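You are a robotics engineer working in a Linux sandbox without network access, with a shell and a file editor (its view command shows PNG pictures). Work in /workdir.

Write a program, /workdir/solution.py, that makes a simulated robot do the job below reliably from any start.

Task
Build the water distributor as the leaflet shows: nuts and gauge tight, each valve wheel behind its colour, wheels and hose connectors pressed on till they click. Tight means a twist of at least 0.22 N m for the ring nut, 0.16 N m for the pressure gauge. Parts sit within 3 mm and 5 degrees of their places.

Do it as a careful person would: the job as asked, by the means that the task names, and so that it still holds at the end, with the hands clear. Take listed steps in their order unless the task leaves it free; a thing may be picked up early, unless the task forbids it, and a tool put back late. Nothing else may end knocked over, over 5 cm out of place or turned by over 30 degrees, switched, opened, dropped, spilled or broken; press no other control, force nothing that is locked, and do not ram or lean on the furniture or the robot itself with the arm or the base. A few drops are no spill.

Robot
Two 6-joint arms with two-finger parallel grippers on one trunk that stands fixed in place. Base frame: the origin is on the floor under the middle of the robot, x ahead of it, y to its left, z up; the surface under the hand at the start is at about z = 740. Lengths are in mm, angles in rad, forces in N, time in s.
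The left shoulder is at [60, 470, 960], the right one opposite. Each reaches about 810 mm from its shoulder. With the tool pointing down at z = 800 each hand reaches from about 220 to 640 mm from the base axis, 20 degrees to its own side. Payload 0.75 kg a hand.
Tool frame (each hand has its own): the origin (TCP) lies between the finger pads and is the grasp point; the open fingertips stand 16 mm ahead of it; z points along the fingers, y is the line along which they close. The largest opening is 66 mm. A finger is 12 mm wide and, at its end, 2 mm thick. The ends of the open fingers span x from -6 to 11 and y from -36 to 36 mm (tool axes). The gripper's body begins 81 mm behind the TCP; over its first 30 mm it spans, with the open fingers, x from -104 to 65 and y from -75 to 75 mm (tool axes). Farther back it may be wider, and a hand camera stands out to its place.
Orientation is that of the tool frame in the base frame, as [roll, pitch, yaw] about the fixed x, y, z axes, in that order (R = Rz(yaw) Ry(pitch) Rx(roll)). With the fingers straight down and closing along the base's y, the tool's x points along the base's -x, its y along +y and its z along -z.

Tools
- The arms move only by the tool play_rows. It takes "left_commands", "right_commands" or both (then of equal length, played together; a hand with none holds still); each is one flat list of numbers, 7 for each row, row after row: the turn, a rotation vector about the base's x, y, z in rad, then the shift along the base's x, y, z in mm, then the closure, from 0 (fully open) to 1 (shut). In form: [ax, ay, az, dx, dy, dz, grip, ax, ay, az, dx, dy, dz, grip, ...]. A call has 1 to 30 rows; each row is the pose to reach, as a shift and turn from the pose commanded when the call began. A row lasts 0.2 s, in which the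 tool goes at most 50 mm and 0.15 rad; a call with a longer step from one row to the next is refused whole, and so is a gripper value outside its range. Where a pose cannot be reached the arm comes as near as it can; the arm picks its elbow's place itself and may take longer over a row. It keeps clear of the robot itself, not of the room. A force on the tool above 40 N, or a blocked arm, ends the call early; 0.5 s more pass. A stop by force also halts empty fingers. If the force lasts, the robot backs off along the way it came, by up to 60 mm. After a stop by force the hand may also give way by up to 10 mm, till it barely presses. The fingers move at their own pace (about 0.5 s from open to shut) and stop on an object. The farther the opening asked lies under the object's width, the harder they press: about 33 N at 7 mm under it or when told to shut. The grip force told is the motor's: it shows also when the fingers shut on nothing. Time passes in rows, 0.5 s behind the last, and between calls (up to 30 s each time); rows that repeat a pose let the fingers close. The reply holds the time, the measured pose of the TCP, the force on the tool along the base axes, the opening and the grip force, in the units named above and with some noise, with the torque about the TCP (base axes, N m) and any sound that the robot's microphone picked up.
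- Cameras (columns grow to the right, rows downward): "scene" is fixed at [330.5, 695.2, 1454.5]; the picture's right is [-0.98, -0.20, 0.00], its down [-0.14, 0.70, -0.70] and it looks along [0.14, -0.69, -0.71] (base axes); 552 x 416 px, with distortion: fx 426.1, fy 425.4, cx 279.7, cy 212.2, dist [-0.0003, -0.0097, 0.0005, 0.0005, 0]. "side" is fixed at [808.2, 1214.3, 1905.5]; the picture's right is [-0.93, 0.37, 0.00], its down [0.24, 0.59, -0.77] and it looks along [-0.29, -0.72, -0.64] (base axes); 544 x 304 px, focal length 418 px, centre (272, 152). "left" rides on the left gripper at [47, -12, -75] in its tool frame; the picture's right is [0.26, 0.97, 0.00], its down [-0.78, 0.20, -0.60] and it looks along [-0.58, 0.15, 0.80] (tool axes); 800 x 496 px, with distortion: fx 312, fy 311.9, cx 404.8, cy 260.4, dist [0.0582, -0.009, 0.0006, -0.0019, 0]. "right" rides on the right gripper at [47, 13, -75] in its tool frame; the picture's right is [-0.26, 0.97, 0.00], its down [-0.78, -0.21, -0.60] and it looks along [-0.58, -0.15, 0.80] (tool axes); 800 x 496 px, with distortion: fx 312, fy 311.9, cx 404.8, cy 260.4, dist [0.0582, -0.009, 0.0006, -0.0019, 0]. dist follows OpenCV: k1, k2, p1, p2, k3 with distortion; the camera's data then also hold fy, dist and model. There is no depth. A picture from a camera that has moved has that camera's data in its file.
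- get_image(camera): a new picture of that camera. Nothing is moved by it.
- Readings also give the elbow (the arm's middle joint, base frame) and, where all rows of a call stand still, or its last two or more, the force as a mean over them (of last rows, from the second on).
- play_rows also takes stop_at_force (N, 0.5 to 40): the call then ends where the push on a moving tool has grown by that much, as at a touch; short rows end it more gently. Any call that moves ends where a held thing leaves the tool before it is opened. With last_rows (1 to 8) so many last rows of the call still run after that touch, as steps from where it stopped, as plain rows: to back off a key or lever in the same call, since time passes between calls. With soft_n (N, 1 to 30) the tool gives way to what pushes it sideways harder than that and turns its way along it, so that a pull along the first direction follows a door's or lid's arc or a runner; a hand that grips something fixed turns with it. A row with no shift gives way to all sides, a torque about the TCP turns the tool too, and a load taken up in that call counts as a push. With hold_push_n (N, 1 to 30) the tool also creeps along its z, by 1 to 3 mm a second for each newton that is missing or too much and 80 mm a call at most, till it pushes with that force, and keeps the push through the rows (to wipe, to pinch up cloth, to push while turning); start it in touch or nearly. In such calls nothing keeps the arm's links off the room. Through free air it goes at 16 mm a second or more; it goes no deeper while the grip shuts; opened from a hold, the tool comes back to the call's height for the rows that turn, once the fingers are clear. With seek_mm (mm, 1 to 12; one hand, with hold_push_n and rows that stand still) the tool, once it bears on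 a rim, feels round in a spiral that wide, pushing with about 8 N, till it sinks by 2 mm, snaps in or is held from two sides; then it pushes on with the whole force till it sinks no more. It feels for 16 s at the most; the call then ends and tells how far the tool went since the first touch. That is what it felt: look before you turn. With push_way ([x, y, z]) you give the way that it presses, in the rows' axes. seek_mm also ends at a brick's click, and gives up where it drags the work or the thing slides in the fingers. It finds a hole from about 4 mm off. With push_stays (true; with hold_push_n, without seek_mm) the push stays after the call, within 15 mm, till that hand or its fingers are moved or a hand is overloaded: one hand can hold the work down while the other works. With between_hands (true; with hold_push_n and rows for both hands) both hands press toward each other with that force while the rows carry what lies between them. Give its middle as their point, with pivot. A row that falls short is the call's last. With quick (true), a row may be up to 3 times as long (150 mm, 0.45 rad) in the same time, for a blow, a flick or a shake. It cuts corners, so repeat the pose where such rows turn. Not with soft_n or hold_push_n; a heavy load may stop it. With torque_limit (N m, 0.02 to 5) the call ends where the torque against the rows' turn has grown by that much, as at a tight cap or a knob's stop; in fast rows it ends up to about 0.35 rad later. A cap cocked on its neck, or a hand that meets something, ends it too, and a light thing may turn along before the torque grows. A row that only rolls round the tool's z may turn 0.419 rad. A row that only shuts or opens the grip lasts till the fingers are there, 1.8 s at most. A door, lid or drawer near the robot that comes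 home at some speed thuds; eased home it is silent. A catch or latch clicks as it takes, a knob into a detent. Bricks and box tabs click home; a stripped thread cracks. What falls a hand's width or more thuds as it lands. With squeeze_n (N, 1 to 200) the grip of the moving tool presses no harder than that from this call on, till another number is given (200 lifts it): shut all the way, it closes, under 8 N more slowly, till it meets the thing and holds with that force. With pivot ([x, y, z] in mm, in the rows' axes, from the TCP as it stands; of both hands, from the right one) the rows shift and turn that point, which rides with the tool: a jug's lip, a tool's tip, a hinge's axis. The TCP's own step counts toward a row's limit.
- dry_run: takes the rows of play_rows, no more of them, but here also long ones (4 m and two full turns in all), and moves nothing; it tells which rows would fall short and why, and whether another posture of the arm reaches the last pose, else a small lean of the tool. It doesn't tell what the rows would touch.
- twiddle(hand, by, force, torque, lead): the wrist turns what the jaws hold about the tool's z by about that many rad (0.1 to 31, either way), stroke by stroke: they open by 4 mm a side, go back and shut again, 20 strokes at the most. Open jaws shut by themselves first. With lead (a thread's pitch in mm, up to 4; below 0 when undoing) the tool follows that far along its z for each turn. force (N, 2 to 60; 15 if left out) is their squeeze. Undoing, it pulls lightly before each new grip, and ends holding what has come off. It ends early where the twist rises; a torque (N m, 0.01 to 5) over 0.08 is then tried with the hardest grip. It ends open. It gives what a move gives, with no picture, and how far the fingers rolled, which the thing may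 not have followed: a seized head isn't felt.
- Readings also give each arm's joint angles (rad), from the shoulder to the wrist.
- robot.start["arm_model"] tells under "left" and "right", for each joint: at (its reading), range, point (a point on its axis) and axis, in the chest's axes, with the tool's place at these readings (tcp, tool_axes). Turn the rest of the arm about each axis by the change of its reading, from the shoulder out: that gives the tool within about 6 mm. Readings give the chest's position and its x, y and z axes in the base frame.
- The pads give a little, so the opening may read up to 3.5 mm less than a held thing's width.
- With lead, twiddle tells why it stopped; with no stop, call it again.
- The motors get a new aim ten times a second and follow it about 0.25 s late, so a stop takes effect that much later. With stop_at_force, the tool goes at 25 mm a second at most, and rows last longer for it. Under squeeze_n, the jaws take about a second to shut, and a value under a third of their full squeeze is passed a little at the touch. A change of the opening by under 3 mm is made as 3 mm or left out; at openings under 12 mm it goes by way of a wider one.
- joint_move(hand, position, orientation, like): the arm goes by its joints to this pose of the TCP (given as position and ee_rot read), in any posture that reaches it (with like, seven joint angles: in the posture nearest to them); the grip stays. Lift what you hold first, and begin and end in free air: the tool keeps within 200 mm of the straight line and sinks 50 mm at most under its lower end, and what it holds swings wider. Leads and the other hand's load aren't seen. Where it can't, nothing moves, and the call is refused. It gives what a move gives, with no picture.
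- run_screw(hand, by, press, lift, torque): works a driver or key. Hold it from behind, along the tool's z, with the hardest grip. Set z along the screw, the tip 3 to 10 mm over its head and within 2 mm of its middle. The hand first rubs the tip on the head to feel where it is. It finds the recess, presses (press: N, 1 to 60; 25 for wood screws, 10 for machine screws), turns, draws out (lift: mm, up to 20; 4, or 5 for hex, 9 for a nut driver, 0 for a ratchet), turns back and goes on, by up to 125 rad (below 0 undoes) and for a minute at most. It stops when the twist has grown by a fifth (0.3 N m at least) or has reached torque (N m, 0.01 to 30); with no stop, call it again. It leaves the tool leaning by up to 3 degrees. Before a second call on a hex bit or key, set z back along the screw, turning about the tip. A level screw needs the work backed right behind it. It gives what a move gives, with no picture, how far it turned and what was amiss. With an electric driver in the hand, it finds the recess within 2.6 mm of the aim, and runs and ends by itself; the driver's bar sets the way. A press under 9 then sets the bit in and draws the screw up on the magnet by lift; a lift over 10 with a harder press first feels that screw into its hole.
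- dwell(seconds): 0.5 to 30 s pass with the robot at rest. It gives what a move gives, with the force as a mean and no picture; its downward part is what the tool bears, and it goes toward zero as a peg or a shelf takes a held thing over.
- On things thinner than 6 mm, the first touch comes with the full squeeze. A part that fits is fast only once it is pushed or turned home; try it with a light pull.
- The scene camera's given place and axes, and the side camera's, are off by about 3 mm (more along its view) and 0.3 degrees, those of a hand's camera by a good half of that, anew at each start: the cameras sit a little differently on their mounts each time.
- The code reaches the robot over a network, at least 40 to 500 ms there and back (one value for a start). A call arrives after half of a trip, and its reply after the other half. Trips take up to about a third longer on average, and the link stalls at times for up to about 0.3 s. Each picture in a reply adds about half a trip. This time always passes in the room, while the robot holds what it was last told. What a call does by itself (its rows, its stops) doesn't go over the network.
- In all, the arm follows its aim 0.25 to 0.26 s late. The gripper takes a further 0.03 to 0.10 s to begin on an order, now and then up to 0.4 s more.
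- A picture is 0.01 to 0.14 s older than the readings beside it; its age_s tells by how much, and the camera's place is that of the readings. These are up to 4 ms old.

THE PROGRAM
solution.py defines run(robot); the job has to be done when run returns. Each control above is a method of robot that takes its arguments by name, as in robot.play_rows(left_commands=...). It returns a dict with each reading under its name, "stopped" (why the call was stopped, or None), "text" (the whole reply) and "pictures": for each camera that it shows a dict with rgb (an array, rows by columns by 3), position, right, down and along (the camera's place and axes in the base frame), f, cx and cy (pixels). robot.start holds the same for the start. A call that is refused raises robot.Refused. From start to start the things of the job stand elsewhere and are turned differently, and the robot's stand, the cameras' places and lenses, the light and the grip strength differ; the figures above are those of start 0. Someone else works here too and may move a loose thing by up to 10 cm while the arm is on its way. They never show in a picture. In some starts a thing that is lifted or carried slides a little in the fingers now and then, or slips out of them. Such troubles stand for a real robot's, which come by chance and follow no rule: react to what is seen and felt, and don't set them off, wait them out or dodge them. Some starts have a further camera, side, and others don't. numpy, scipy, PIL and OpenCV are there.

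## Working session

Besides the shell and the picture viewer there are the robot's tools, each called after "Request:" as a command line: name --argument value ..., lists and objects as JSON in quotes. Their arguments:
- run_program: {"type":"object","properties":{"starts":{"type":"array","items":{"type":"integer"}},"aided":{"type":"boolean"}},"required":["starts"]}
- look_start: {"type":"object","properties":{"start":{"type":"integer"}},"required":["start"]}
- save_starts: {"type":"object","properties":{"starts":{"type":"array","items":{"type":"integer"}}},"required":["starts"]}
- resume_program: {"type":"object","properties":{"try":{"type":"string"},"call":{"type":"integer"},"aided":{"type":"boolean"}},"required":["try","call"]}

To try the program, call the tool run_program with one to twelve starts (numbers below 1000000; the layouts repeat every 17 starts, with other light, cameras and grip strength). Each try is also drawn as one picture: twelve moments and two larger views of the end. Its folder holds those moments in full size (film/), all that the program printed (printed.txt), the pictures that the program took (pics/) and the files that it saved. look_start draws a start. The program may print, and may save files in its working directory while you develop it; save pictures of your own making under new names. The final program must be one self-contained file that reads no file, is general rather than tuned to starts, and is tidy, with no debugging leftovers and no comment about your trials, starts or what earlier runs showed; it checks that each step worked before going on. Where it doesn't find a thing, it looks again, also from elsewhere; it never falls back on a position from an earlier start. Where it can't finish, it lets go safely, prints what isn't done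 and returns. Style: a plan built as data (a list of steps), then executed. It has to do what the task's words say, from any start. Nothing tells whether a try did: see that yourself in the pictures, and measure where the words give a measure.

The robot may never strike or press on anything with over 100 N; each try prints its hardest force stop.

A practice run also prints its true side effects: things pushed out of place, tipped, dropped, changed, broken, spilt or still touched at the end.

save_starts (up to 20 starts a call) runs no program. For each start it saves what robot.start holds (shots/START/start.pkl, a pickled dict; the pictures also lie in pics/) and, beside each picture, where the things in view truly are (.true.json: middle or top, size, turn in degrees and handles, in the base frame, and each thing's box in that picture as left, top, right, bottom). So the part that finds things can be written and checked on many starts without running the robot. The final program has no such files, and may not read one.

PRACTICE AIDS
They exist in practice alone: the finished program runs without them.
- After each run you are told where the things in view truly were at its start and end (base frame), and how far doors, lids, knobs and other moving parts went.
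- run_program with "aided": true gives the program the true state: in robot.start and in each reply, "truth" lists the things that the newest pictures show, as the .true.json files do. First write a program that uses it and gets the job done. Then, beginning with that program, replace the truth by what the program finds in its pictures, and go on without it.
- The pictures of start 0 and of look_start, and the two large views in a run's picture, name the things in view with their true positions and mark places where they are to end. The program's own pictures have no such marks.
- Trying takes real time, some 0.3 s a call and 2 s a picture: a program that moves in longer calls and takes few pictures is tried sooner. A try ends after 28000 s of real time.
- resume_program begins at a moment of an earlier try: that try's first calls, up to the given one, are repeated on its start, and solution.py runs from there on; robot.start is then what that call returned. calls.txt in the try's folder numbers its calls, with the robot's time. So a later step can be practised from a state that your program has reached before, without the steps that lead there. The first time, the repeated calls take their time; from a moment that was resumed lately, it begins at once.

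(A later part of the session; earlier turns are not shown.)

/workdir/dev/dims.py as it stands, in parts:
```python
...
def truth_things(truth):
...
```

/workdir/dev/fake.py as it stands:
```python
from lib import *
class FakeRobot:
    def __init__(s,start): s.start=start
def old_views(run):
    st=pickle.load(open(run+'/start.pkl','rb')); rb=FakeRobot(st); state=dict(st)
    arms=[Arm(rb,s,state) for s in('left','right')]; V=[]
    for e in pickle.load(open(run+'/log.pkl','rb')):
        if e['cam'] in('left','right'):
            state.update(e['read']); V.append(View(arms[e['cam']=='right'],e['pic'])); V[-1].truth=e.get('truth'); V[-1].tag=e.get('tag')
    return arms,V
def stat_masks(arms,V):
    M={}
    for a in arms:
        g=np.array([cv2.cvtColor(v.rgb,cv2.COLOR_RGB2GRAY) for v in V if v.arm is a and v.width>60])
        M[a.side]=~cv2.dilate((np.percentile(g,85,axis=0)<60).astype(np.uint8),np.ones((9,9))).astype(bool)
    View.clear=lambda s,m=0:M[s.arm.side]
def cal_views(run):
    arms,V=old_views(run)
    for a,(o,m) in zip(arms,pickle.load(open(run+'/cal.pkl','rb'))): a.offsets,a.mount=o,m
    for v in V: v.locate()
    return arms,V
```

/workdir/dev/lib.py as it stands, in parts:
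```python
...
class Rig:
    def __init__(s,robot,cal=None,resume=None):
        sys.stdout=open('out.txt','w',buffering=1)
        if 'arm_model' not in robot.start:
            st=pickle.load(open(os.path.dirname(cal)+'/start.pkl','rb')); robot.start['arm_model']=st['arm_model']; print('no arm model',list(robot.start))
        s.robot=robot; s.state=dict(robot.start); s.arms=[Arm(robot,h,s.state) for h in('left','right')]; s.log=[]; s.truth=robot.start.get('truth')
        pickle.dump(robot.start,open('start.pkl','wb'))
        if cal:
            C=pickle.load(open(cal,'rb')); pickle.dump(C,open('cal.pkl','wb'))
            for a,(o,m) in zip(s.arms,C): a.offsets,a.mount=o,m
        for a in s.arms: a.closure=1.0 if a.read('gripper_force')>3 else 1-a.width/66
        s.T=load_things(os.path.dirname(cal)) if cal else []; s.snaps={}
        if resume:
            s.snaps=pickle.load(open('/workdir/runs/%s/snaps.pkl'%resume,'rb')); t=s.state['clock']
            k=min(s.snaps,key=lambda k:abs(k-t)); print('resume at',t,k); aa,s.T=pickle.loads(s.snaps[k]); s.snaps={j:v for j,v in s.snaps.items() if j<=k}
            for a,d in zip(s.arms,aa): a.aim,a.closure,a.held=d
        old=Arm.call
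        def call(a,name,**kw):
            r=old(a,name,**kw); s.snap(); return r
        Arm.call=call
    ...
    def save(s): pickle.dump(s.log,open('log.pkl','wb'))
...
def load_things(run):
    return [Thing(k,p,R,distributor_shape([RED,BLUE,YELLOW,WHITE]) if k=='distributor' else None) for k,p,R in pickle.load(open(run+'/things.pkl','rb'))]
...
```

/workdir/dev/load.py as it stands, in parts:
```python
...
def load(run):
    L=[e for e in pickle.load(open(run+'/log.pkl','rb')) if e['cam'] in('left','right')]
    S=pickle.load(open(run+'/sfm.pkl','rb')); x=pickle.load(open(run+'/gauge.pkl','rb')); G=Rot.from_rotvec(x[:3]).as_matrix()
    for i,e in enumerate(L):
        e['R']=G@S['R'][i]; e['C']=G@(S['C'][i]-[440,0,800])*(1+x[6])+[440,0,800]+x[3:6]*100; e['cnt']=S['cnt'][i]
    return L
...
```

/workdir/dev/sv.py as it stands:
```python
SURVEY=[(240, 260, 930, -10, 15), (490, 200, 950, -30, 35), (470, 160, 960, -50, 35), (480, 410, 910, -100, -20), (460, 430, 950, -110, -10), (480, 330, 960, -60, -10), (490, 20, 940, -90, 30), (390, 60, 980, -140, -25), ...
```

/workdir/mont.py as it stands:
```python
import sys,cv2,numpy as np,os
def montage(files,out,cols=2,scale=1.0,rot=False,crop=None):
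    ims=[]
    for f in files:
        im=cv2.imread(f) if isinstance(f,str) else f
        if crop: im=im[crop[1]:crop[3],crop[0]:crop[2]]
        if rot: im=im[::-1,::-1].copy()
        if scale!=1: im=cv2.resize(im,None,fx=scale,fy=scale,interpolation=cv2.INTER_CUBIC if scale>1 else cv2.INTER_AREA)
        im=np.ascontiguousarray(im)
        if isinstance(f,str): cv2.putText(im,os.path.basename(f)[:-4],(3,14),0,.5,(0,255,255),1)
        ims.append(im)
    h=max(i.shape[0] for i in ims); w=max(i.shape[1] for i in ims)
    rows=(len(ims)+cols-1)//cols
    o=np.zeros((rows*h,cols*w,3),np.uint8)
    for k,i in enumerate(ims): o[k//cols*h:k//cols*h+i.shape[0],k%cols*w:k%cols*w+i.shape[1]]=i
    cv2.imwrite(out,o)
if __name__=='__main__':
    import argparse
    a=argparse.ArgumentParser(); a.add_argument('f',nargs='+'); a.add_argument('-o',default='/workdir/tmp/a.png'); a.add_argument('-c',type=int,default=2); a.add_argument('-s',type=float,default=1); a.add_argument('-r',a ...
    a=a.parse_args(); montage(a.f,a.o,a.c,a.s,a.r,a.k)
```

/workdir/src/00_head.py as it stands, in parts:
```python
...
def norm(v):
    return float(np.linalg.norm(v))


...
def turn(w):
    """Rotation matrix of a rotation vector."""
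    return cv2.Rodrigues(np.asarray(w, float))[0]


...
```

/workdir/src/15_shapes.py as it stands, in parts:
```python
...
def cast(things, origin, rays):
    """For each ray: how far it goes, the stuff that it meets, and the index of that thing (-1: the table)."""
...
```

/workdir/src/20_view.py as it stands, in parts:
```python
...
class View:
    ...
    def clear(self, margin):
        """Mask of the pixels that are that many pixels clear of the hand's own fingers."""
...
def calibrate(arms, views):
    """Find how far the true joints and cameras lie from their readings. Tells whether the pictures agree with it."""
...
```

View /workdir/tmp/a.png

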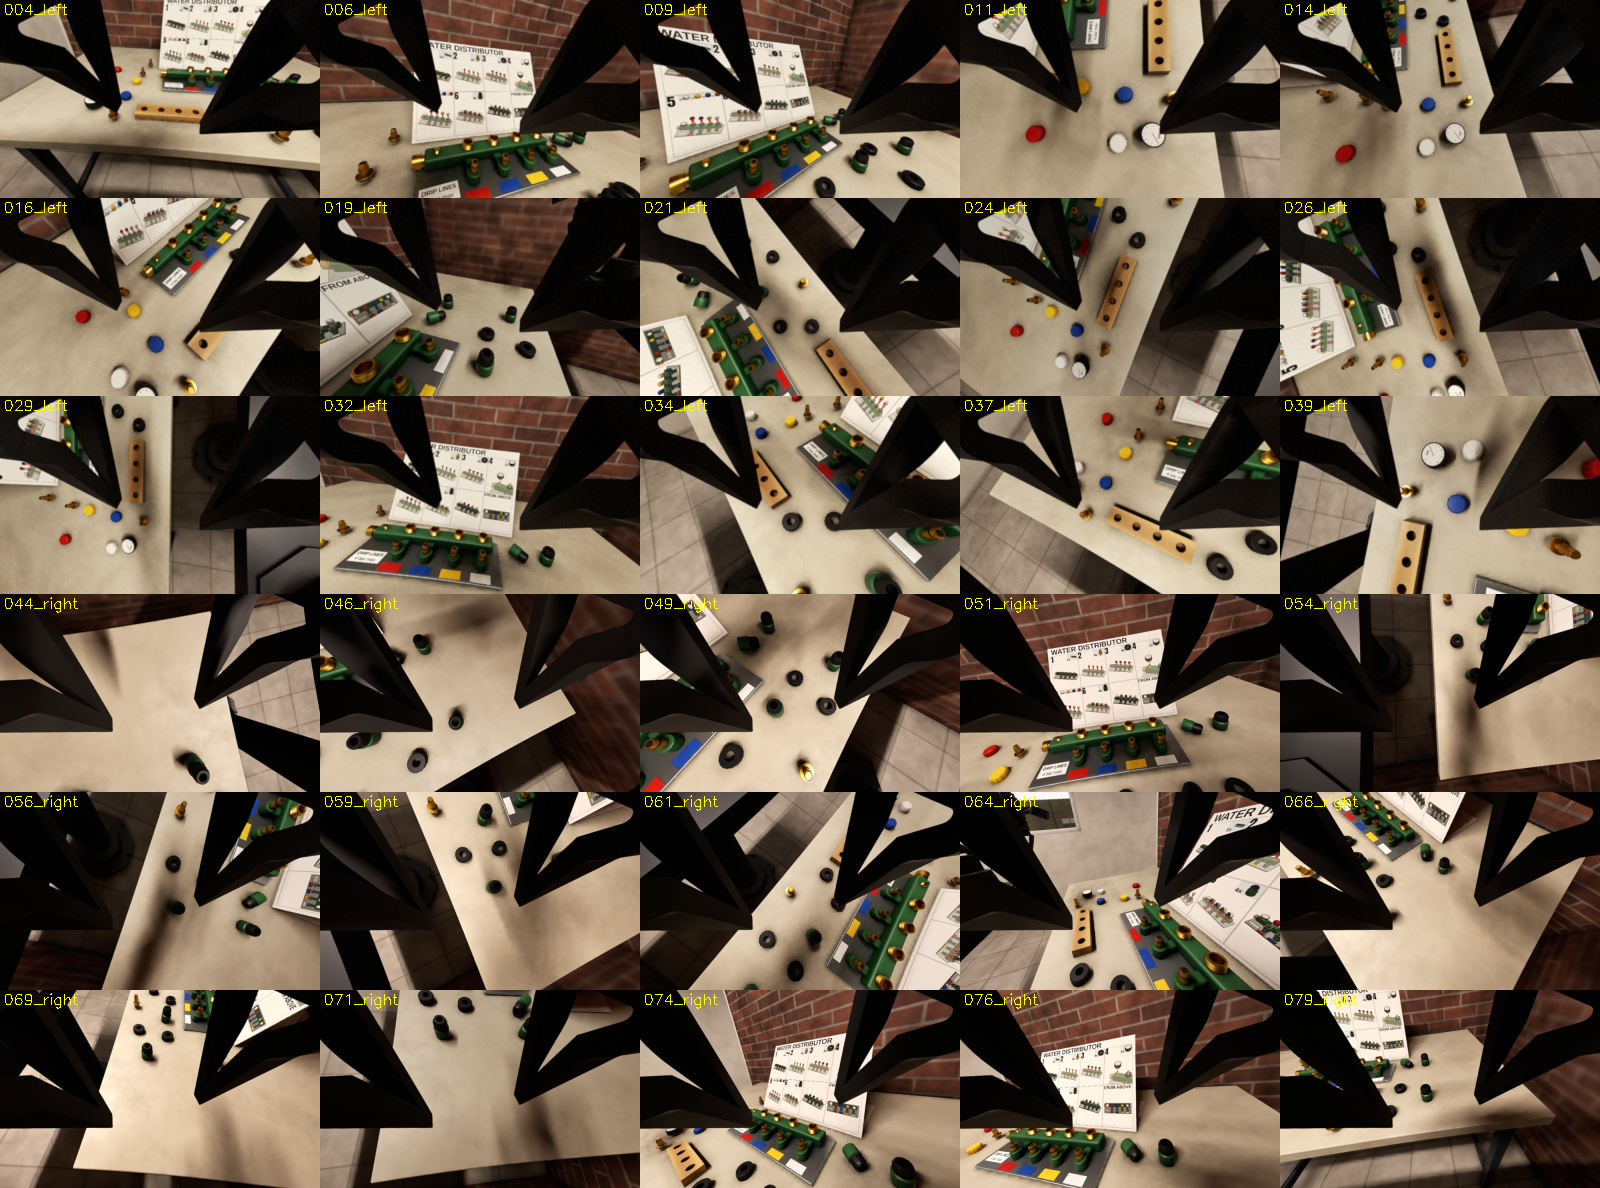

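Request:
run_program --starts '[0,1,2,3,5,6,7,8]' --aided true

```text
start 0: the program ran to its end; ended at 118 s after 64 calls; force stops 0; side effects: none; picture: runs/030_start0/film.png
truly, at the start (base frame, mm): water distributor middle [451.0, -60.0, 767.0], turned -86.0 degrees; valve insert middle [288.0, 175.0, 761.0], turned 114.0 degrees; valve insert middle [309.0, 373.0, 761.0], turned 42.0 degrees; valve insert middle [269.0, -16.0, 761.0], turned -71.0 degrees; valve insert middle [261.0, 66.0, 750.0], turned 99.0 degrees; ring nut middle [289.0, -73.0, 747.0], turned -86.0 degrees; ring nut middle [300.0, -139.0, 747.0], turned -100.0 degrees; ring nut middle [330.0, -222.0, 747.0], turned -74.0 degrees; ring nut middle [314.0, -288.0, 747.0], turned -89.0 degrees; pressure gauge middle [344.0, 281.0, 755.0], turned -106.0 degrees; red valve wheel middle [513.0, 277.0, 749.0], turned -178.0 degrees; blue valve wheel middle [403.0, 194.0, 749.0], turned -94.0 degrees; yellow valve wheel middle [524.0, 188.0, 749.0], turned -70.0 degrees; white valve wheel middle [458.0, 164.0, 749.0], turned -83.0 degrees; hose connector middle [377.0, -307.0, 762.0], turned -96.0 degrees; hose connector middle [383.0, -371.0, 756.0], turned 41.0 degrees
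truly, at the end (base frame, mm): water distributor middle [451.0, -60.0, 767.0], turned -86.0 degrees; valve insert middle [288.0, 175.0, 761.0], turned 114.0 degrees; valve insert middle [309.0, 373.0, 761.0], turned 42.0 degrees; valve insert middle [269.0, -16.0, 761.0], turned -71.0 degrees; valve insert middle [261.0, 66.0, 750.0], turned 99.0 degrees; ring nut middle [289.0, -73.0, 747.0], turned -86.0 degrees; ring nut middle [300.0, -139.0, 747.0], turned -100.0 degrees; ring nut middle [330.0, -222.0, 747.0], turned -74.0 degrees; ring nut middle [314.0, -288.0, 747.0], turned -89.0 degrees; pressure gauge middle [344.0, 281.0, 755.0], turned -106.0 degrees; red valve wheel middle [513.0, 277.0, 749.0], turned -178.0 degrees; blue valve wheel middle [403.0, 194.0, 749.0], turned -94.0 degrees; yellow valve wheel middle [524.0, 188.0, 749.0], turned -70.0 degrees; white valve wheel middle [458.0, 164.0, 749.0], turned -83.0 degrees; hose connector middle [377.0, -307.0, 762.0], turned -96.0 degrees; hose connector middle [383.0, -371.0, 756.0], turned 41.0 degrees

start 1: the program crashed; ended at 0 s after 1 calls; force stops 0; side effects: none; picture: runs/030_start1/film.png
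truly, at the start (base frame, mm): water distributor middle [553.0, -1.0, 767.0], turned -91.0 degrees; valve insert middle [389.0, 292.0, 761.0], turned -126.0 degrees; valve insert middle [648.0, 304.0, 761.0], turned -132.0 degrees; valve insert middle [309.0, 113.0, 761.0], turned -175.0 degrees; valve insert middle [318.0, -149.0, 761.0], turned 5.0 degrees; ring nut middle [376.0, -32.0, 747.0], turned 12.0 degrees; ring nut middle [442.0, -8.0, 747.0], turned -70.0 degrees; ring nut middle [433.0, -88.0, 747.0], turned -90.0 degrees; ring nut middle [432.0, -156.0, 747.0], turned -78.0 degrees; pressure gauge middle [404.0, 354.0, 755.0], turned -95.0 degrees; red valve wheel middle [588.0, 270.0, 749.0], turned -61.0 degrees; blue valve wheel middle [447.0, 242.0, 749.0], turned -102.0 degrees; yellow valve wheel middle [525.0, 236.0, 749.0], turned 123.0 degrees; white valve wheel middle [507.0, 321.0, 749.0], turned -68.0 degrees; hose connector middle [590.0, -250.0, 762.0], turned -72.0 degrees; hose connector middle [393.0, -299.0, 762.0], turned -76.0 degrees
truly, at the end (base frame, mm): water distributor middle [553.0, -1.0, 767.0], turned -91.0 degrees; valve insert middle [389.0, 292.0, 761.0], turned -126.0 degrees; valve insert middle [648.0, 304.0, 761.0], turned -132.0 degrees; valve insert middle [309.0, 113.0, 761.0], turned -175.0 degrees; valve insert middle [318.0, -149.0, 761.0], turned 5.0 degrees; ring nut middle [376.0, -32.0, 747.0], turned 12.0 degrees; ring nut middle [442.0, -8.0, 747.0], turned -70.0 degrees; ring nut middle [433.0, -88.0, 747.0], turned -90.0 degrees; ring nut middle [432.0, -156.0, 747.0], turned -78.0 degrees; pressure gauge middle [404.0, 354.0, 755.0], turned -95.0 degrees; red valve wheel middle [588.0,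 270.0, 749.0], turned -61.0 degrees; blue valve wheel middle [447.0, 242.0, 749.0], turned -102.0 degrees; yellow valve wheel middle [525.0, 236.0, 749.0], turned 123.0 degrees; white valve wheel middle [507.0, 321.0, 749.0], turned -68.0 degrees; hose connector middle [590.0, -250.0, 762.0], turned -72.0 degrees; hose connector middle [393.0, -299.0, 762.0], turned -76.0 degrees
Traceback (most recent call last):
  File "solution.py", line 7, in run
    R=G.arms[1]; R.follow(R.arc(park(-1)))
                 ~~~~~~~~^^^^^^^^^^^^^^^^^
  File "/workdir/src/10_arm.py", line 171, in follow
    reply = self.play(poses, **options)
  File "/workdir/src/10_arm.py", line 136, in play
    reply = self.call("play_rows", **{f"{self.side}_commands": [float(v) for v in rows]}, **options)
  File "/workdir/dev/lib.py", line 25, in call
    r=old(a,name,**kw); s.snap(); return r
  File "/workdir/src/10_arm.py", line 97, in call
    reply = getattr(self.robot, name)(**arguments)
Refused: -0.0015151515151514694 is not a number from 0 to 1

start 2: the program ran to its end; ended at 140 s after 64 calls; force stops 0; side effects: none; picture: runs/030_start2/film.png
truly, at the start (base frame, mm): water distributor middle [507.0, 103.0, 767.0], turned -90.0 degrees; valve insert middle [411.0, 130.0, 761.0], turned 39.0 degrees; valve insert middle [415.0, 270.0, 761.0], turned -30.0 degrees; valve insert middle [617.0, -55.0, 761.0], turned -29.0 degrees; valve insert middle [318.0, 197.0, 761.0], turned -127.0 degrees; ring nut middle [336.0, 98.0, 747.0], turned -97.0 degrees; ring nut middle [400.0, 2.0, 747.0], turned 115.0 degrees; ring nut middle [325.0, -70.0, 747.0], turned -66.0 degrees; ring nut middle [381.0, -136.0, 747.0], turned -77.0 degrees; pressure gauge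 middle [355.0, 423.0, 755.0], turned -74.0 degrees; red valve wheel middle [634.0, 443.0, 749.0], turned -101.0 degrees; blue valve wheel middle [467.0, 352.0, 749.0], turned -93.0 degrees; yellow valve wheel middle [619.0, 362.0, 749.0], turned -84.0 degrees; white valve wheel middle [577.0, 442.0, 749.0], turned 175.0 degrees; hose connector middle [457.0, -146.0, 762.0], turned -73.0 degrees; hose connector middle [433.0, -231.0, 756.0], turned -28.0 degrees
truly, at the end (base frame, mm): water distributor middle [507.0, 103.0, 767.0], turned -90.0 degrees; valve insert middle [411.0, 130.0, 761.0], turned 39.0 degrees; valve insert middle [415.0, 270.0, 761.0], turned -30.0 degrees; valve insert middle [617.0, -55.0, 761.0], turned -29.0 degrees; valve insert middle [318.0, 197.0, 761.0], turned -127.0 degrees; ring nut middle [336.0, 98.0, 747.0], turned -97.0 degrees; ring nut middle [400.0, 2.0, 747.0], turned 115.0 degrees; ring nut middle [325.0, -70.0, 747.0], turned -66.0 degrees; ring nut middle [381.0, -136.0, 747.0], turned -77.0 degrees; pressure gauge middle [355.0, 423.0, 755.0], turned -74.0 degrees; red valve wheel middle [634.0, 443.0, 749.0], turned -101.0 degrees; blue valve wheel middle [467.0, 352.0, 749.0], turned -93.0 degrees; yellow valve wheel middle [619.0, 362.0, 749.0], turned -84.0 degrees; white valve wheel middle [577.0, 442.0, 749.0], turned 175.0 degrees; hose connector middle [457.0, -146.0, 762.0], turned -73.0 degrees; hose connector middle [433.0, -231.0, 756.0], turned -28.0 degrees

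start 3: the program ran to its end; ended at 117 s after 64 calls; force stops 0; side effects: none; picture: runs/030_start3/film.png
truly, at the start (base frame, mm): water distributor middle [432.0, 49.0, 767.0], turned -93.0 degrees; valve insert middle [642.0, 239.0, 761.0], turned 133.0 degrees; valve insert middle [408.0, 479.0, 761.0], turned -165.0 degrees; valve insert middle [565.0, 13.0, 761.0], turned -18.0 degrees; valve insert middle [557.0, -111.0, 761.0], turned 6.0 degrees; ring nut middle [284.0, 38.0, 747.0], turned -103.0 degrees; ring nut middle [315.0, -54.0, 747.0], turned -89.0 degrees; ring nut middle [319.0, -114.0, 747.0], turned -101.0 degrees; ring nut middle [335.0, -182.0, 747.0], turned -108.0 degrees; pressure gauge middle [307.0, 339.0, 755.0], turned -99.0 degrees; red valve wheel middle [559.0, 335.0, 749.0], turned -134.0 degrees; blue valve wheel middle [386.0, 305.0, 749.0], turned 111.0 degrees; yellow valve wheel middle [475.0, 332.0, 749.0], turned -79.0 degrees; white valve wheel middle [347.0, 402.0, 749.0], turned -63.0 degrees; hose connector middle [533.0, -188.0, 762.0], turned -72.0 degrees; hose connector middle [414.0, -190.0, 762.0], turned -98.0 degrees
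truly, at the end (base frame, mm): water distributor middle [432.0, 49.0, 767.0], turned -93.0 degrees; valve insert middle [642.0, 239.0, 761.0], turned 133.0 degrees; valve insert middle [408.0, 479.0, 761.0], turned -165.0 degrees; valve insert middle [565.0, 13.0, 761.0], turned -18.0 degrees; valve insert middle [557.0, -111.0, 761.0], turned 6.0 degrees; ring nut middle [284.0, 38.0, 747.0], turned -103.0 degrees; ring nut middle [315.0, -54.0, 747.0], turned -89.0 degrees; ring nut middle [319.0, -114.0, 747.0], turned -101.0 degrees; ring nut middle [335.0, -182.0, 747.0], turned -108.0 degrees; pressure gauge middle [307.0, 339.0, 755.0], turned -99.0 degrees; red valve wheel middle [559.0, 335.0, 749.0], turned -134.0 degrees; blue valve wheel middle [386.0, 305.0, 749.0], turned 111.0 degrees; yellow valve wheel middle [475.0, 332.0, 749.0], turned -79.0 degrees; white valve wheel middle [347.0, 402.0, 749.0], turned -63.0 degrees; hose connector middle [533.0, -188.0, 762.0], turned -72.0 degrees; hose connector middle [414.0, -190.0, 762.0], turned -98.0 degrees

start 5: the program ran to its end; ended at 148 s after 64 calls; force stops 0; side effects: none; picture: runs/030_start5/film.png
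truly, at the start (base frame, mm): water distributor middle [444.0, 48.0, 767.0], turned -91.0 degrees; valve insert middle [429.0, 484.0, 761.0], turned 47.0 degrees; valve insert middle [567.0, 24.0, 761.0], turned 123.0 degrees; valve insert middle [265.0, 235.0, 761.0], turned 138.0 degrees; valve insert middle [427.0, 263.0, 761.0], turned 41.0 degrees; ring nut middle [313.0, 19.0, 747.0], turned 46.0 degrees; ring nut middle [296.0, -45.0, 747.0], turned -83.0 degrees; ring nut middle [399.0, -173.0, 747.0], turned -109.0 degrees; ring nut middle [305.0, -141.0, 747.0], turned -57.0 degrees; pressure gauge middle [298.0, 315.0, 755.0], turned -59.0 degrees; red valve wheel middle [500.0, 386.0, 749.0], turned -59.0 degrees; blue valve wheel middle [373.0, 304.0, 749.0], turned 6.0 degrees; yellow valve wheel middle [519.0, 287.0, 749.0], turned -117.0 degrees; white valve wheel middle [309.0, 389.0, 749.0], turned -74.0 degrees; hose connector middle [550.0, -69.0, 762.0], turned -85.0 degrees; hose connector middle [361.0, -295.0, 762.0], turned -74.0 degrees
truly, at the end (base frame, mm): water distributor middle [444.0, 48.0, 767.0], turned -91.0 degrees; valve insert middle [429.0, 484.0, 761.0], turned 47.0 degrees; valve insert middle [567.0, 24.0, 761.0], turned 123.0 degrees; valve insert middle [265.0, 235.0, 761.0], turned 138.0 degrees; valve insert middle [427.0, 263.0, 761.0], turned 41.0 degrees; ring nut middle [313.0, 19.0, 747.0], turned 46.0 degrees; ring nut middle [296.0, -45.0, 747.0], turned -83.0 degrees; ring nut middle [399.0, -173.0, 747.0], turned -109.0 degrees; ring nut middle [305.0, -141.0, 747.0], turned -57.0 degrees; pressure gauge middle [298.0, 315.0, 755.0], turned -59.0 degrees; red valve wheel middle [500.0, 386.0, 749.0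], turned -59.0 degrees; blue valve wheel middle [373.0, 304.0, 749.0], turned 6.0 degrees; yellow valve wheel middle [519.0, 287.0, 749.0], turned -117.0 degrees; white valve wheel middle [309.0, 389.0, 749.0], turned -74.0 degrees; hose connector middle [550.0, -69.0, 762.0], turned -85.0 degrees; hose connector middle [361.0, -295.0, 762.0], turned -74.0 degrees

start 6: the program crashed; ended at 0 s after 1 calls; force stops 0; side effects: none; picture: runs/030_start6/film.png
truly, at the start (base frame, mm): water distributor middle [531.0, 4.0, 767.0], turned -88.0 degrees; valve insert middle [615.0, 270.0, 761.0], turned -62.0 degrees; valve insert middle [486.0, 393.0, 761.0], turned -96.0 degrees; valve insert middle [640.0, -37.0, 761.0], turned 0.0 degrees; valve insert middle [311.0, 209.0, 761.0], turned 150.0 degrees; ring nut middle [354.0, -11.0, 747.0], turned -63.0 degrees; ring nut middle [428.0, -60.0, 747.0], turned -93.0 degrees; ring nut middle [414.0, -123.0, 747.0], turned -64.0 degrees; ring nut middle [354.0, -210.0, 747.0], turned -66.0 degrees; pressure gauge middle [362.0, 286.0, 755.0], turned -111.0 degrees; red valve wheel middle [668.0, 232.0, 749.0], turned 104.0 degrees; blue valve wheel middle [472.0, 225.0, 749.0], turned -120.0 degrees; yellow valve wheel middle [537.0, 244.0, 749.0], turned -110.0 degrees; white valve wheel middle [576.0, 332.0, 749.0], turned -81.0 degrees; hose connector middle [464.0, -231.0, 762.0], turned -118.0 degrees; hose connector middle [348.0, -315.0, 762.0], turned -70.0 degrees
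truly, at the end (base frame, mm): water distributor middle [531.0, 4.0, 767.0], turned -88.0 degrees; valve insert middle [615.0, 270.0, 761.0], turned -62.0 degrees; valve insert middle [486.0, 393.0, 761.0], turned -96.0 degrees; valve insert middle [640.0, -37.0, 761.0], turned 0.0 degrees; valve insert middle [311.0, 209.0, 761.0], turned 150.0 degrees; ring nut middle [354.0, -11.0, 747.0], turned -63.0 degrees; ring nut middle [428.0, -60.0, 747.0], turned -93.0 degrees; ring nut middle [414.0, -123.0, 747.0], turned -64.0 degrees; ring nut middle [354.0, -210.0, 747.0], turned -66.0 degrees; pressure gauge middle [362.0, 286.0, 755.0], turned -111.0 degrees; red valve wheel middle [668.0, 232.0, 749.0], turned 104.0 degrees; blue valve wheel middle [472.0, 225.0, 749.0], turned -120.0 degrees; yellow valve wheel middle [537.0, 244.0, 749.0], turned -110.0 degrees; white valve wheel middle [576.0, 332.0, 749.0], turned -81.0 degrees; hose connector middle [464.0, -231.0, 762.0], turned -118.0 degrees; hose connector middle [348.0, -315.0, 762.0], turned -70.0 degrees
Traceback (most recent call last):
  File "solution.py", line 7, in run
    R=G.arms[1]; R.follow(R.arc(park(-1)))
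                 ~~~~~~~~^^^^^^^^^^^^^^^^^
  File "/workdir/src/10_arm.py", line 171, in follow
    reply = self.play(poses, **options)
  File "/workdir/src/10_arm.py", line 136, in play
    reply = self.call("play_rows", **{f"{self.side}_commands": [float(v) for v in rows]}, **options)
  File "/workdir/dev/lib.py", line 25, in call
    r=old(a,name,**kw); s.snap(); return r
  File "/workdir/src/10_arm.py", line 97, in call
    reply = getattr(self.robot, name)(**arguments)
Refused: -0.0015151515151514694 is not a number from 0 to 1

start 7: the program ran to its end; ended at 117 s after 64 calls; force stops 0; side effects: none; picture: runs/030_start7/film.png
truly, at the start (base frame, mm): water distributor middle [510.0, 21.0, 767.0], turned -92.0 degrees; valve insert middle [685.0, 257.0, 761.0], turned 179.0 degrees; valve insert middle [432.0, 447.0, 761.0], turned 95.0 degrees; valve insert middle [622.0, 236.0, 761.0], turned -39.0 degrees; valve insert middle [311.0, 103.0, 761.0], turned 67.0 degrees; ring nut middle [350.0, -9.0, 747.0], turned -107.0 degrees; ring nut middle [330.0, -73.0, 747.0], turned -69.0 degrees; ring nut middle [361.0, -150.0, 747.0], turned -75.0 degrees; ring nut middle [357.0, -228.0, 747.0], turned -115.0 degrees; pressure gauge middle [388.0, 325.0, 755.0], turned -63.0 degrees; red valve wheel middle [647.0, 307.0, 749.0], turned 171.0 degrees; blue valve wheel middle [444.0, 240.0, 749.0], turned -109.0 degrees; yellow valve wheel middle [553.0, 257.0, 749.0], turned -106.0 degrees; white valve wheel middle [495.0, 353.0, 749.0], turned -98.0 degrees; hose connector middle [467.0, -256.0, 756.0], turned -162.0 degrees; hose connector middle [449.0, -335.0, 762.0], turned -79.0 degrees
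truly, at the end (base frame, mm): water distributor middle [510.0, 21.0, 767.0], turned -92.0 degrees; valve insert middle [685.0, 257.0, 761.0], turned 179.0 degrees; valve insert middle [432.0, 447.0, 761.0], turned 95.0 degrees; valve insert middle [622.0, 236.0, 761.0], turned -39.0 degrees; valve insert middle [311.0, 103.0, 761.0], turned 67.0 degrees; ring nut middle [350.0, -9.0, 747.0], turned -107.0 degrees; ring nut middle [330.0, -73.0, 747.0], turned -69.0 degrees; ring nut middle [361.0, -150.0, 747.0], turned -75.0 degrees; ring nut middle [357.0, -228.0, 747.0], turned -115.0 degrees; pressure gauge middle [388.0, 325.0, 755.0], turned -63.0 degrees; red valve wheel middle [647.0, 307.0, 749.0], turned 171.0 degrees; blue valve wheel middle [444.0, 240.0, 749.0], turned -109.0 degrees; yellow valve wheel middle [553.0, 257.0, 749.0], turned -106.0 degrees; white valve wheel middle [495.0, 353.0, 749.0], turned -98.0 degrees; hose connector middle [467.0, -256.0, 756.0], turned -162.0 degrees; hose connector middle [449.0, -335.0, 762.0], turned -79.0 degrees

start 8: the program ran to its end; ended at 133 s after 64 calls; force stops 0; side effects: none; picture: runs/030_start8/film.png
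truly, at the start (base frame, mm): water distributor middle [572.0, -31.0, 767.0], turned -93.0 degrees; valve insert middle [664.0, 287.0, 761.0], turned 101.0 degrees; valve insert middle [312.0, 59.0, 761.0], turned -176.0 degrees; valve insert middle [329.0, 308.0, 761.0], turned -107.0 degrees; valve insert middle [314.0, 202.0, 761.0], turned 143.0 degrees; ring nut middle [331.0, -23.0, 747.0], turned -105.0 degrees; ring nut middle [464.0, -88.0, 747.0], turned -85.0 degrees; ring nut middle [408.0, -34.0, 747.0], turned -103.0 degrees; ring nut middle [334.0, -119.0, 747.0], turned -90.0 degrees; pressure gauge middle [402.0, 312.0, 755.0], turned 61.0 degrees; red valve wheel middle [530.0, 359.0, 749.0], turned -96.0 degrees; blue valve wheel middle [475.0, 270.0, 749.0], turned -116.0 degrees; yellow valve wheel middle [622.0, 188.0, 749.0], turned -67.0 degrees; white valve wheel middle [578.0, 254.0, 749.0], turned -102.0 degrees; hose connector middle [442.0, -151.0, 756.0], turned -128.0 degrees; hose connector middle [422.0, -311.0, 762.0], turned -78.0 degrees
truly, at the end (base frame, mm): water distributor middle [572.0, -31.0, 767.0], turned -93.0 degrees; valve insert middle [664.0, 287.0, 761.0], turned 101.0 degrees; valve insert middle [312.0, 59.0, 761.0], turned -176.0 degrees; valve insert middle [329.0, 308.0, 761.0], turned -107.0 degrees; valve insert middle [314.0, 202.0, 761.0], turned 143.0 degrees; ring nut middle [331.0, -23.0, 747.0], turned -105.0 degrees; ring nut middle [464.0, -88.0, 747.0], turned -85.0 degrees; ring nut middle [408.0, -34.0, 747.0], turned -103.0 degrees; ring nut middle [334.0, -119.0, 747.0], turned -90.0 degrees; pressure gauge middle [402.0, 312.0, 755.0], turned 61.0 degrees; red valve wheel middle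 [530.0, 359.0, 749.0], turned -96.0 degrees; blue valve wheel middle [475.0, 270.0, 749.0], turned -116.0 degrees; yellow valve wheel middle [622.0, 188.0, 749.0], turned -67.0 degrees; white valve wheel middle [578.0, 254.0, 749.0], turned -102.0 degrees; hose connector middle [442.0, -151.0, 756.0], turned -128.0 degrees; hose connector middle [422.0, -311.0, 762.0], turned -78.0 degrees
```

```bash
cd /workdir && grep -l stopped runs/03*/out.txt; ls runs | tail -9
```

```text
029_start4
030_start0
030_start1
030_start2
030_start3
030_start5
030_start6
030_start7
030_start8
```

```bash
cd /workdir && sed -i "s/else 1-a.width\/66/else max(0,1-a.width\/66)/" dev/lib.py
cat > dev/calall.py <<'E'
import sys; sys.path.insert(0,'/workdir/dev')
from fake import *
from dims import truth_things
from scipy.optimize import least_squares
for run in sys.argv[1:]:
    arms,V=old_views(run); t=time.time(); ok=calibrate(arms,V); dt=time.time()-t
    pickle.dump([(a.offsets,a.mount) for a in arms],open(run+'/cal.pkl','wb'))
    tt=[]
    for v in V:
        for t in v.truth:
            if not any(t['name']==u['name'] and t['centre']==u['centre'] for u in tt): tt.append(t)
    T=truth_things(tt); P0=np.array([t.p for t in T]); S=[]
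    for th in T:
        th.p=th.p+[0,0,1.5]
        S.append(fit(th,V,[o for o in T if o is not th],[8,8,3,.5,.5,2] if th.kind=='distributor' else [8,8,3,.01,.01,.01],reaches=(8,4,2.5)))
    P=np.array([t.p for t in T]); res=lambda x:((P0-P0.mean(0))@turn(x[:3]).T+P0.mean(0)+x[3:]-P).ravel(); x=least_squares(res,np.zeros(6),loss='soft_l1').x
    print(run,ok,'%.0fs'%dt,'rigid',np.degrees(x[:3]),x[3:],'res',np.sqrt((res(x).reshape(-1,3)**2).mean(0)),'minscore %.2f'%min(S),np.degrees(arms[0].offsets),np.degrees(arms[1].offsets))
    pickle.dump([(t.kind,t.p,t.R) for t in T],open(run+'/things.pkl','wb')); pickle.dump(tt,open(run+'/truth.pkl','wb'))
E
export OMP_NUM_THREADS=1; (python3 dev/calall.py runs/029_start4 runs/030_start{0,2,3} & python3 dev/calall.py runs/030_start{5,7,8}; wait)
```

```text
runs/030_start5 True 7s rigid [0.01 0.1  0.56] [-1.93  1.38  0.65] res [0.3  0.44 0.37] minscore 0.84 [-1.65 -0.07 -0.2   3.43  1.95 -1.06] [ 1.11 -0.01 -0.04 -1.86 -0.84 -1.2 ]
runs/030_start7 True 8s rigid [0.29 0.23 0.33] [-4.78  2.52 -0.91] res [0.41 0.79 0.41] minscore 0.84 [ 0.06  0.4  -0.47 -0.84  2.22 -2.93] [ 1.11  0.35 -0.03 -2.35 -0.04 -0.7 ]
runs/030_start8 True 8s rigid [-0.08  0.06 -0.65] [ 1.08 -4.88  0.97] res [0.44 0.59 0.25] minscore 0.78 [-0.14 -0.21  0.04  2.07 -1.2  -5.15] [-0.89 -0.12 -0.07  0.59  1.94  0.39]
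runs/029_start4 True 7s rigid [-0.13 -0.3   0.39] [2.07 4.48 2.19] res [0.32 0.59 0.24] minscore 0.88 [ 1.2  -0.19 -0.03 -4.69  0.33  2.54] [ 0.48 -0.24 -0.06 -0.02 -1.64  0.88]
runs/030_start0 True 7s rigid [ 0.1   0.14 -0.62] [ 1.68 -3.61  0.32] res [0.45 0.87 0.19] minscore 0.86 [ 1.27  0.33 -0.62 -1.69 -1.24 -2.82] [ 0.49  0.35 -0.3  -3.19  1.12  3.43]
runs/030_start2 True 7s rigid [-0.15 -0.17  0.44] [1.55 3.11 1.59] res [0.29 0.37 0.23] minscore 0.93 [-0.63 -0.41  0.32  0.48  0.16  1.23] [ 0.01 -0.44  0.19  1.2  -1.51  4.77]
runs/030_start3 True 7s rigid [-0.14  0.17  0.29] [ 7.09  2.83 -1.69] res [0.37 0.42 0.56] minscore 0.89 [ 0.98  0.18  0.23 -3.7  -2.1  -3.95] [ 0.03  0.24 -0.18  0.77 -2.81  0.9 ]
```

```bash
cd /workdir && cat > dev/colours.py <<'E'
import sys; sys.path.insert(0,'/workdir/dev')
from fake import *
out=[]
for ri,run in enumerate(sys.argv[1:]):
    arms,V=cal_views(run); T=load_things(run)
    for vi,v in enumerate(V):
        gu,gv=np.meshgrid(np.arange(0,800,2),np.arange(0,496,2)); px=np.c_[gu.ravel(),gv.ravel()]
        rays=v.rays(px); far,st,ix=cast(T,v.C,rays); P=v.C+far[:,None]*rays
        st=st.reshape(gu.shape).astype(np.uint8); ix=ix.reshape(gu.shape); P=P.reshape(*gu.shape,3)
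        ok=(cv2.erode(st,np.ones((3,3)))==cv2.dilate(st,np.ones((3,3))))&v.clear(8)[::2,::2]&(far.reshape(gu.shape)<480)
        near=np.min([np.linalg.norm(P[...,:2]-t.p[:2],axis=-1) for t in T[1:] if t.kind!='insert'],0)<36
        ok&=(st!=TOP)|near
        im=cv2.GaussianBlur(v.rgb,(0,0),.8)[::2,::2].astype(float)
        area=v.free[::2,::2]&(np.abs(P[...,0]-480)<160)&(np.abs(P[...,1])<450)&(st==TOP)
        tab=np.median(im[area],0) if area.sum()>500 else np.full(3,np.nan)
        isD=ix==0
        for k in range(10):
            for d in(0,1):
                m=im[ok&(st==k)&(isD==d)]
                if len(m): m=m[np.random.permutation(len(m))[:max(len(m)//(8 if k==0 or d else 1),1)]]; out.append(np.c_[np.tile([ri,vi,k,d,*tab],(len(m),1)),m])
        if ri<2: print(v.arm.side[0],tab.astype(int),end=' ')
    print()
np.save('/workdir/tmp/col.npy',np.vstack(out).astype(np.float32))
E
python3 dev/colours.py runs/029_start4 runs/030_start{0,2,3,5,7,8}
```

```text
l [190 164 131] l [196 178 145] l [209 193 162] l [186 165 135] l [179 162 135] l [190 172 141] l [182 167 139] l [182 160 130] l [159 141 115] l [169 150 122] l [168 149 121] l [178 157 127] l [205 188 156] l [208 186 154] l [201 184 155] r [216 193 163] r [209 188 160] r [221 199 168] r [164 140 111] r [196 171 140] r [176 152 123] r [192 165 134] r [193 169 140] r [215 193 166] r [217 194 162] r [233 209 177] r [187 167 140] r [211 182 149] r [171 147 117] r [201 176 145] 
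l [191 173 156] l [173 170 155] l [184 183 167] l [207 206 195] l [222 221 211] l [200 198 186] l [193 193 180] l [160 157 142] l [197 194 181] l [178 172 156] l [211 205 192] l [158 155 139] l [210 208 191] l [211 209 199] l [229 228 219] r [215 220 212] r [208 213 204] r [207 212 206] r [168 170 157] r [211 215 203] r [201 204 193] r [186 188 177] r [154 156 141] r [200 203 193] r [216 221 212] r [212 217 209] r [186 190 182] r [202 206 194] r [179 182 171] r [178 181 167] 
```

```bash
cd /workdir && cat > dev/colplot.py <<'E'
import numpy as np,cv2
np.set_printoptions(precision=2,suppress=True,linewidth=200)
D=np.load('/workdir/tmp/col.npy'); D=D[np.isfinite(D[:,4])]
names='TOP BRASS GREEN BLACK WHITE RED BLUE YELLOW STEEL'.split()
cols=[(160,160,160),(0,120,220),(0,170,0),(0,0,0),(255,0,255),(0,0,255),(255,80,0),(0,220,230),(200,200,0)]
c=D[:,7:10]/D[:,4:7]; b=c.max(1); s=c.sum(1)+.25
F=np.c_[(c[:,0]-c[:,1])/s,(c[:,1]-c[:,2])/s,b]
im=np.full((500,1500,3),255,np.uint8)
rng=np.random.default_rng(0); idx=np.concatenate([rng.permutation(np.flatnonzero((D[:,2]==k)&(D[:,3]==d)))[:4000] for k in range(9) for d in(0,1) if not(d and k in(4,5,6,7))]); idx=rng.permutation(idx)
for i in idx:
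    f=F[i]; col=cols[int(D[i,2])]
    for o,(x,y) in enumerate(((f[0]*500+170,330-f[1]*700),(f[0]*500+170,495-f[2]*300),(f[1]*700+200,495-f[2]*300))):
        if 0<=x<500 and 0<=y<500: im[int(y),int(x)+500*o]=col
cv2.imwrite('/workdir/tmp/a.png',im)
for k in range(9):
    for d in(0,1):
        m=(D[:,2]==k)&(D[:,3]==d)
        if m.sum(): print(names[k].ljust(7),d,m.sum(),*[np.percentile(F[m,j],[3,25,50,75,97]) for j in range(3)])
E
python3 dev/colplot.py
```

```text
TOP     0 54765 [-0.02 -0.01 -0.    0.    0.03] [-0.02 -0.01 -0.    0.01  0.03] [0.31 0.86 1.02 1.14 1.36]
BRASS   0 32155 [-0.02  0.1   0.15  0.18  0.24] [0.03 0.18 0.21 0.24 0.26] [0.22 0.43 0.59 0.79 1.34]
BRASS   1 9015 [-0.01  0.1   0.14  0.19  0.3 ] [0.05 0.17 0.2  0.22 0.25] [0.12 0.3  0.45 0.67 1.27]
GREEN   0 9014 [-0.21 -0.15 -0.11 -0.07 -0.02] [0.04 0.1  0.13 0.15 0.18] [0.05 0.13 0.21 0.31 0.6 ]
GREEN   1 39681 [-0.25 -0.21 -0.19 -0.16 -0.02] [0.02 0.11 0.14 0.16 0.21] [0.03 0.23 0.39 0.53 0.77]
BLACK   0 90025 [-0.02 -0.01  0.    0.01  0.04] [-0.05 -0.04 -0.02  0.    0.04] [0.01 0.08 0.17 0.33 0.77]
BLACK   1 244 [-0.02 -0.    0.01  0.03  0.07] [-0.05 -0.03 -0.02 -0.01  0.04] [0.06 0.13 0.17 0.23 0.34]
WHITE   0 28832 [-0.03 -0.02 -0.02 -0.01  0.01] [-0.06 -0.05 -0.04 -0.03 -0.01] [0.68 1.28 1.41 1.53 1.76]
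WHITE   1 5175 [-0.03 -0.02 -0.02 -0.01  0.  ] [-0.06 -0.05 -0.04 -0.03 -0.02] [0.8  1.22 1.38 1.51 1.92]
RED     0 12036 [0.43 0.52 0.56 0.59 0.65] [0.   0.01 0.02 0.02 0.03] [0.44 0.73 0.87 0.96 1.07]
RED     1 1520 [0.32 0.44 0.51 0.56 0.63] [-0.02  0.    0.01  0.02  0.03] [0.71 0.97 1.04 1.1  1.32]
BLUE    0 14510 [-0.13 -0.11 -0.1  -0.08 -0.04] [-0.39 -0.36 -0.32 -0.27 -0.14] [0.3  0.72 0.93 1.06 1.32]
BLUE    1 1566 [-0.13 -0.12 -0.12 -0.1  -0.08] [-0.41 -0.37 -0.35 -0.31 -0.24] [0.7  0.99 1.07 1.18 1.42]
YELLOW  0 13878 [0.01 0.04 0.05 0.08 0.13] [0.25 0.29 0.3  0.31 0.33] [0.53 0.99 1.15 1.23 1.36]
YELLOW  1 1659 [-0.02  0.02  0.03  0.04  0.09] [0.21 0.27 0.29 0.31 0.33] [1.03 1.17 1.23 1.33 1.51]
STEEL   1 31791 [-0.04 -0.03 -0.02 -0.01  0.02] [-0.06 -0.04 -0.03 -0.02  0.04] [0.16 0.4  0.63 0.92 1.45]
```

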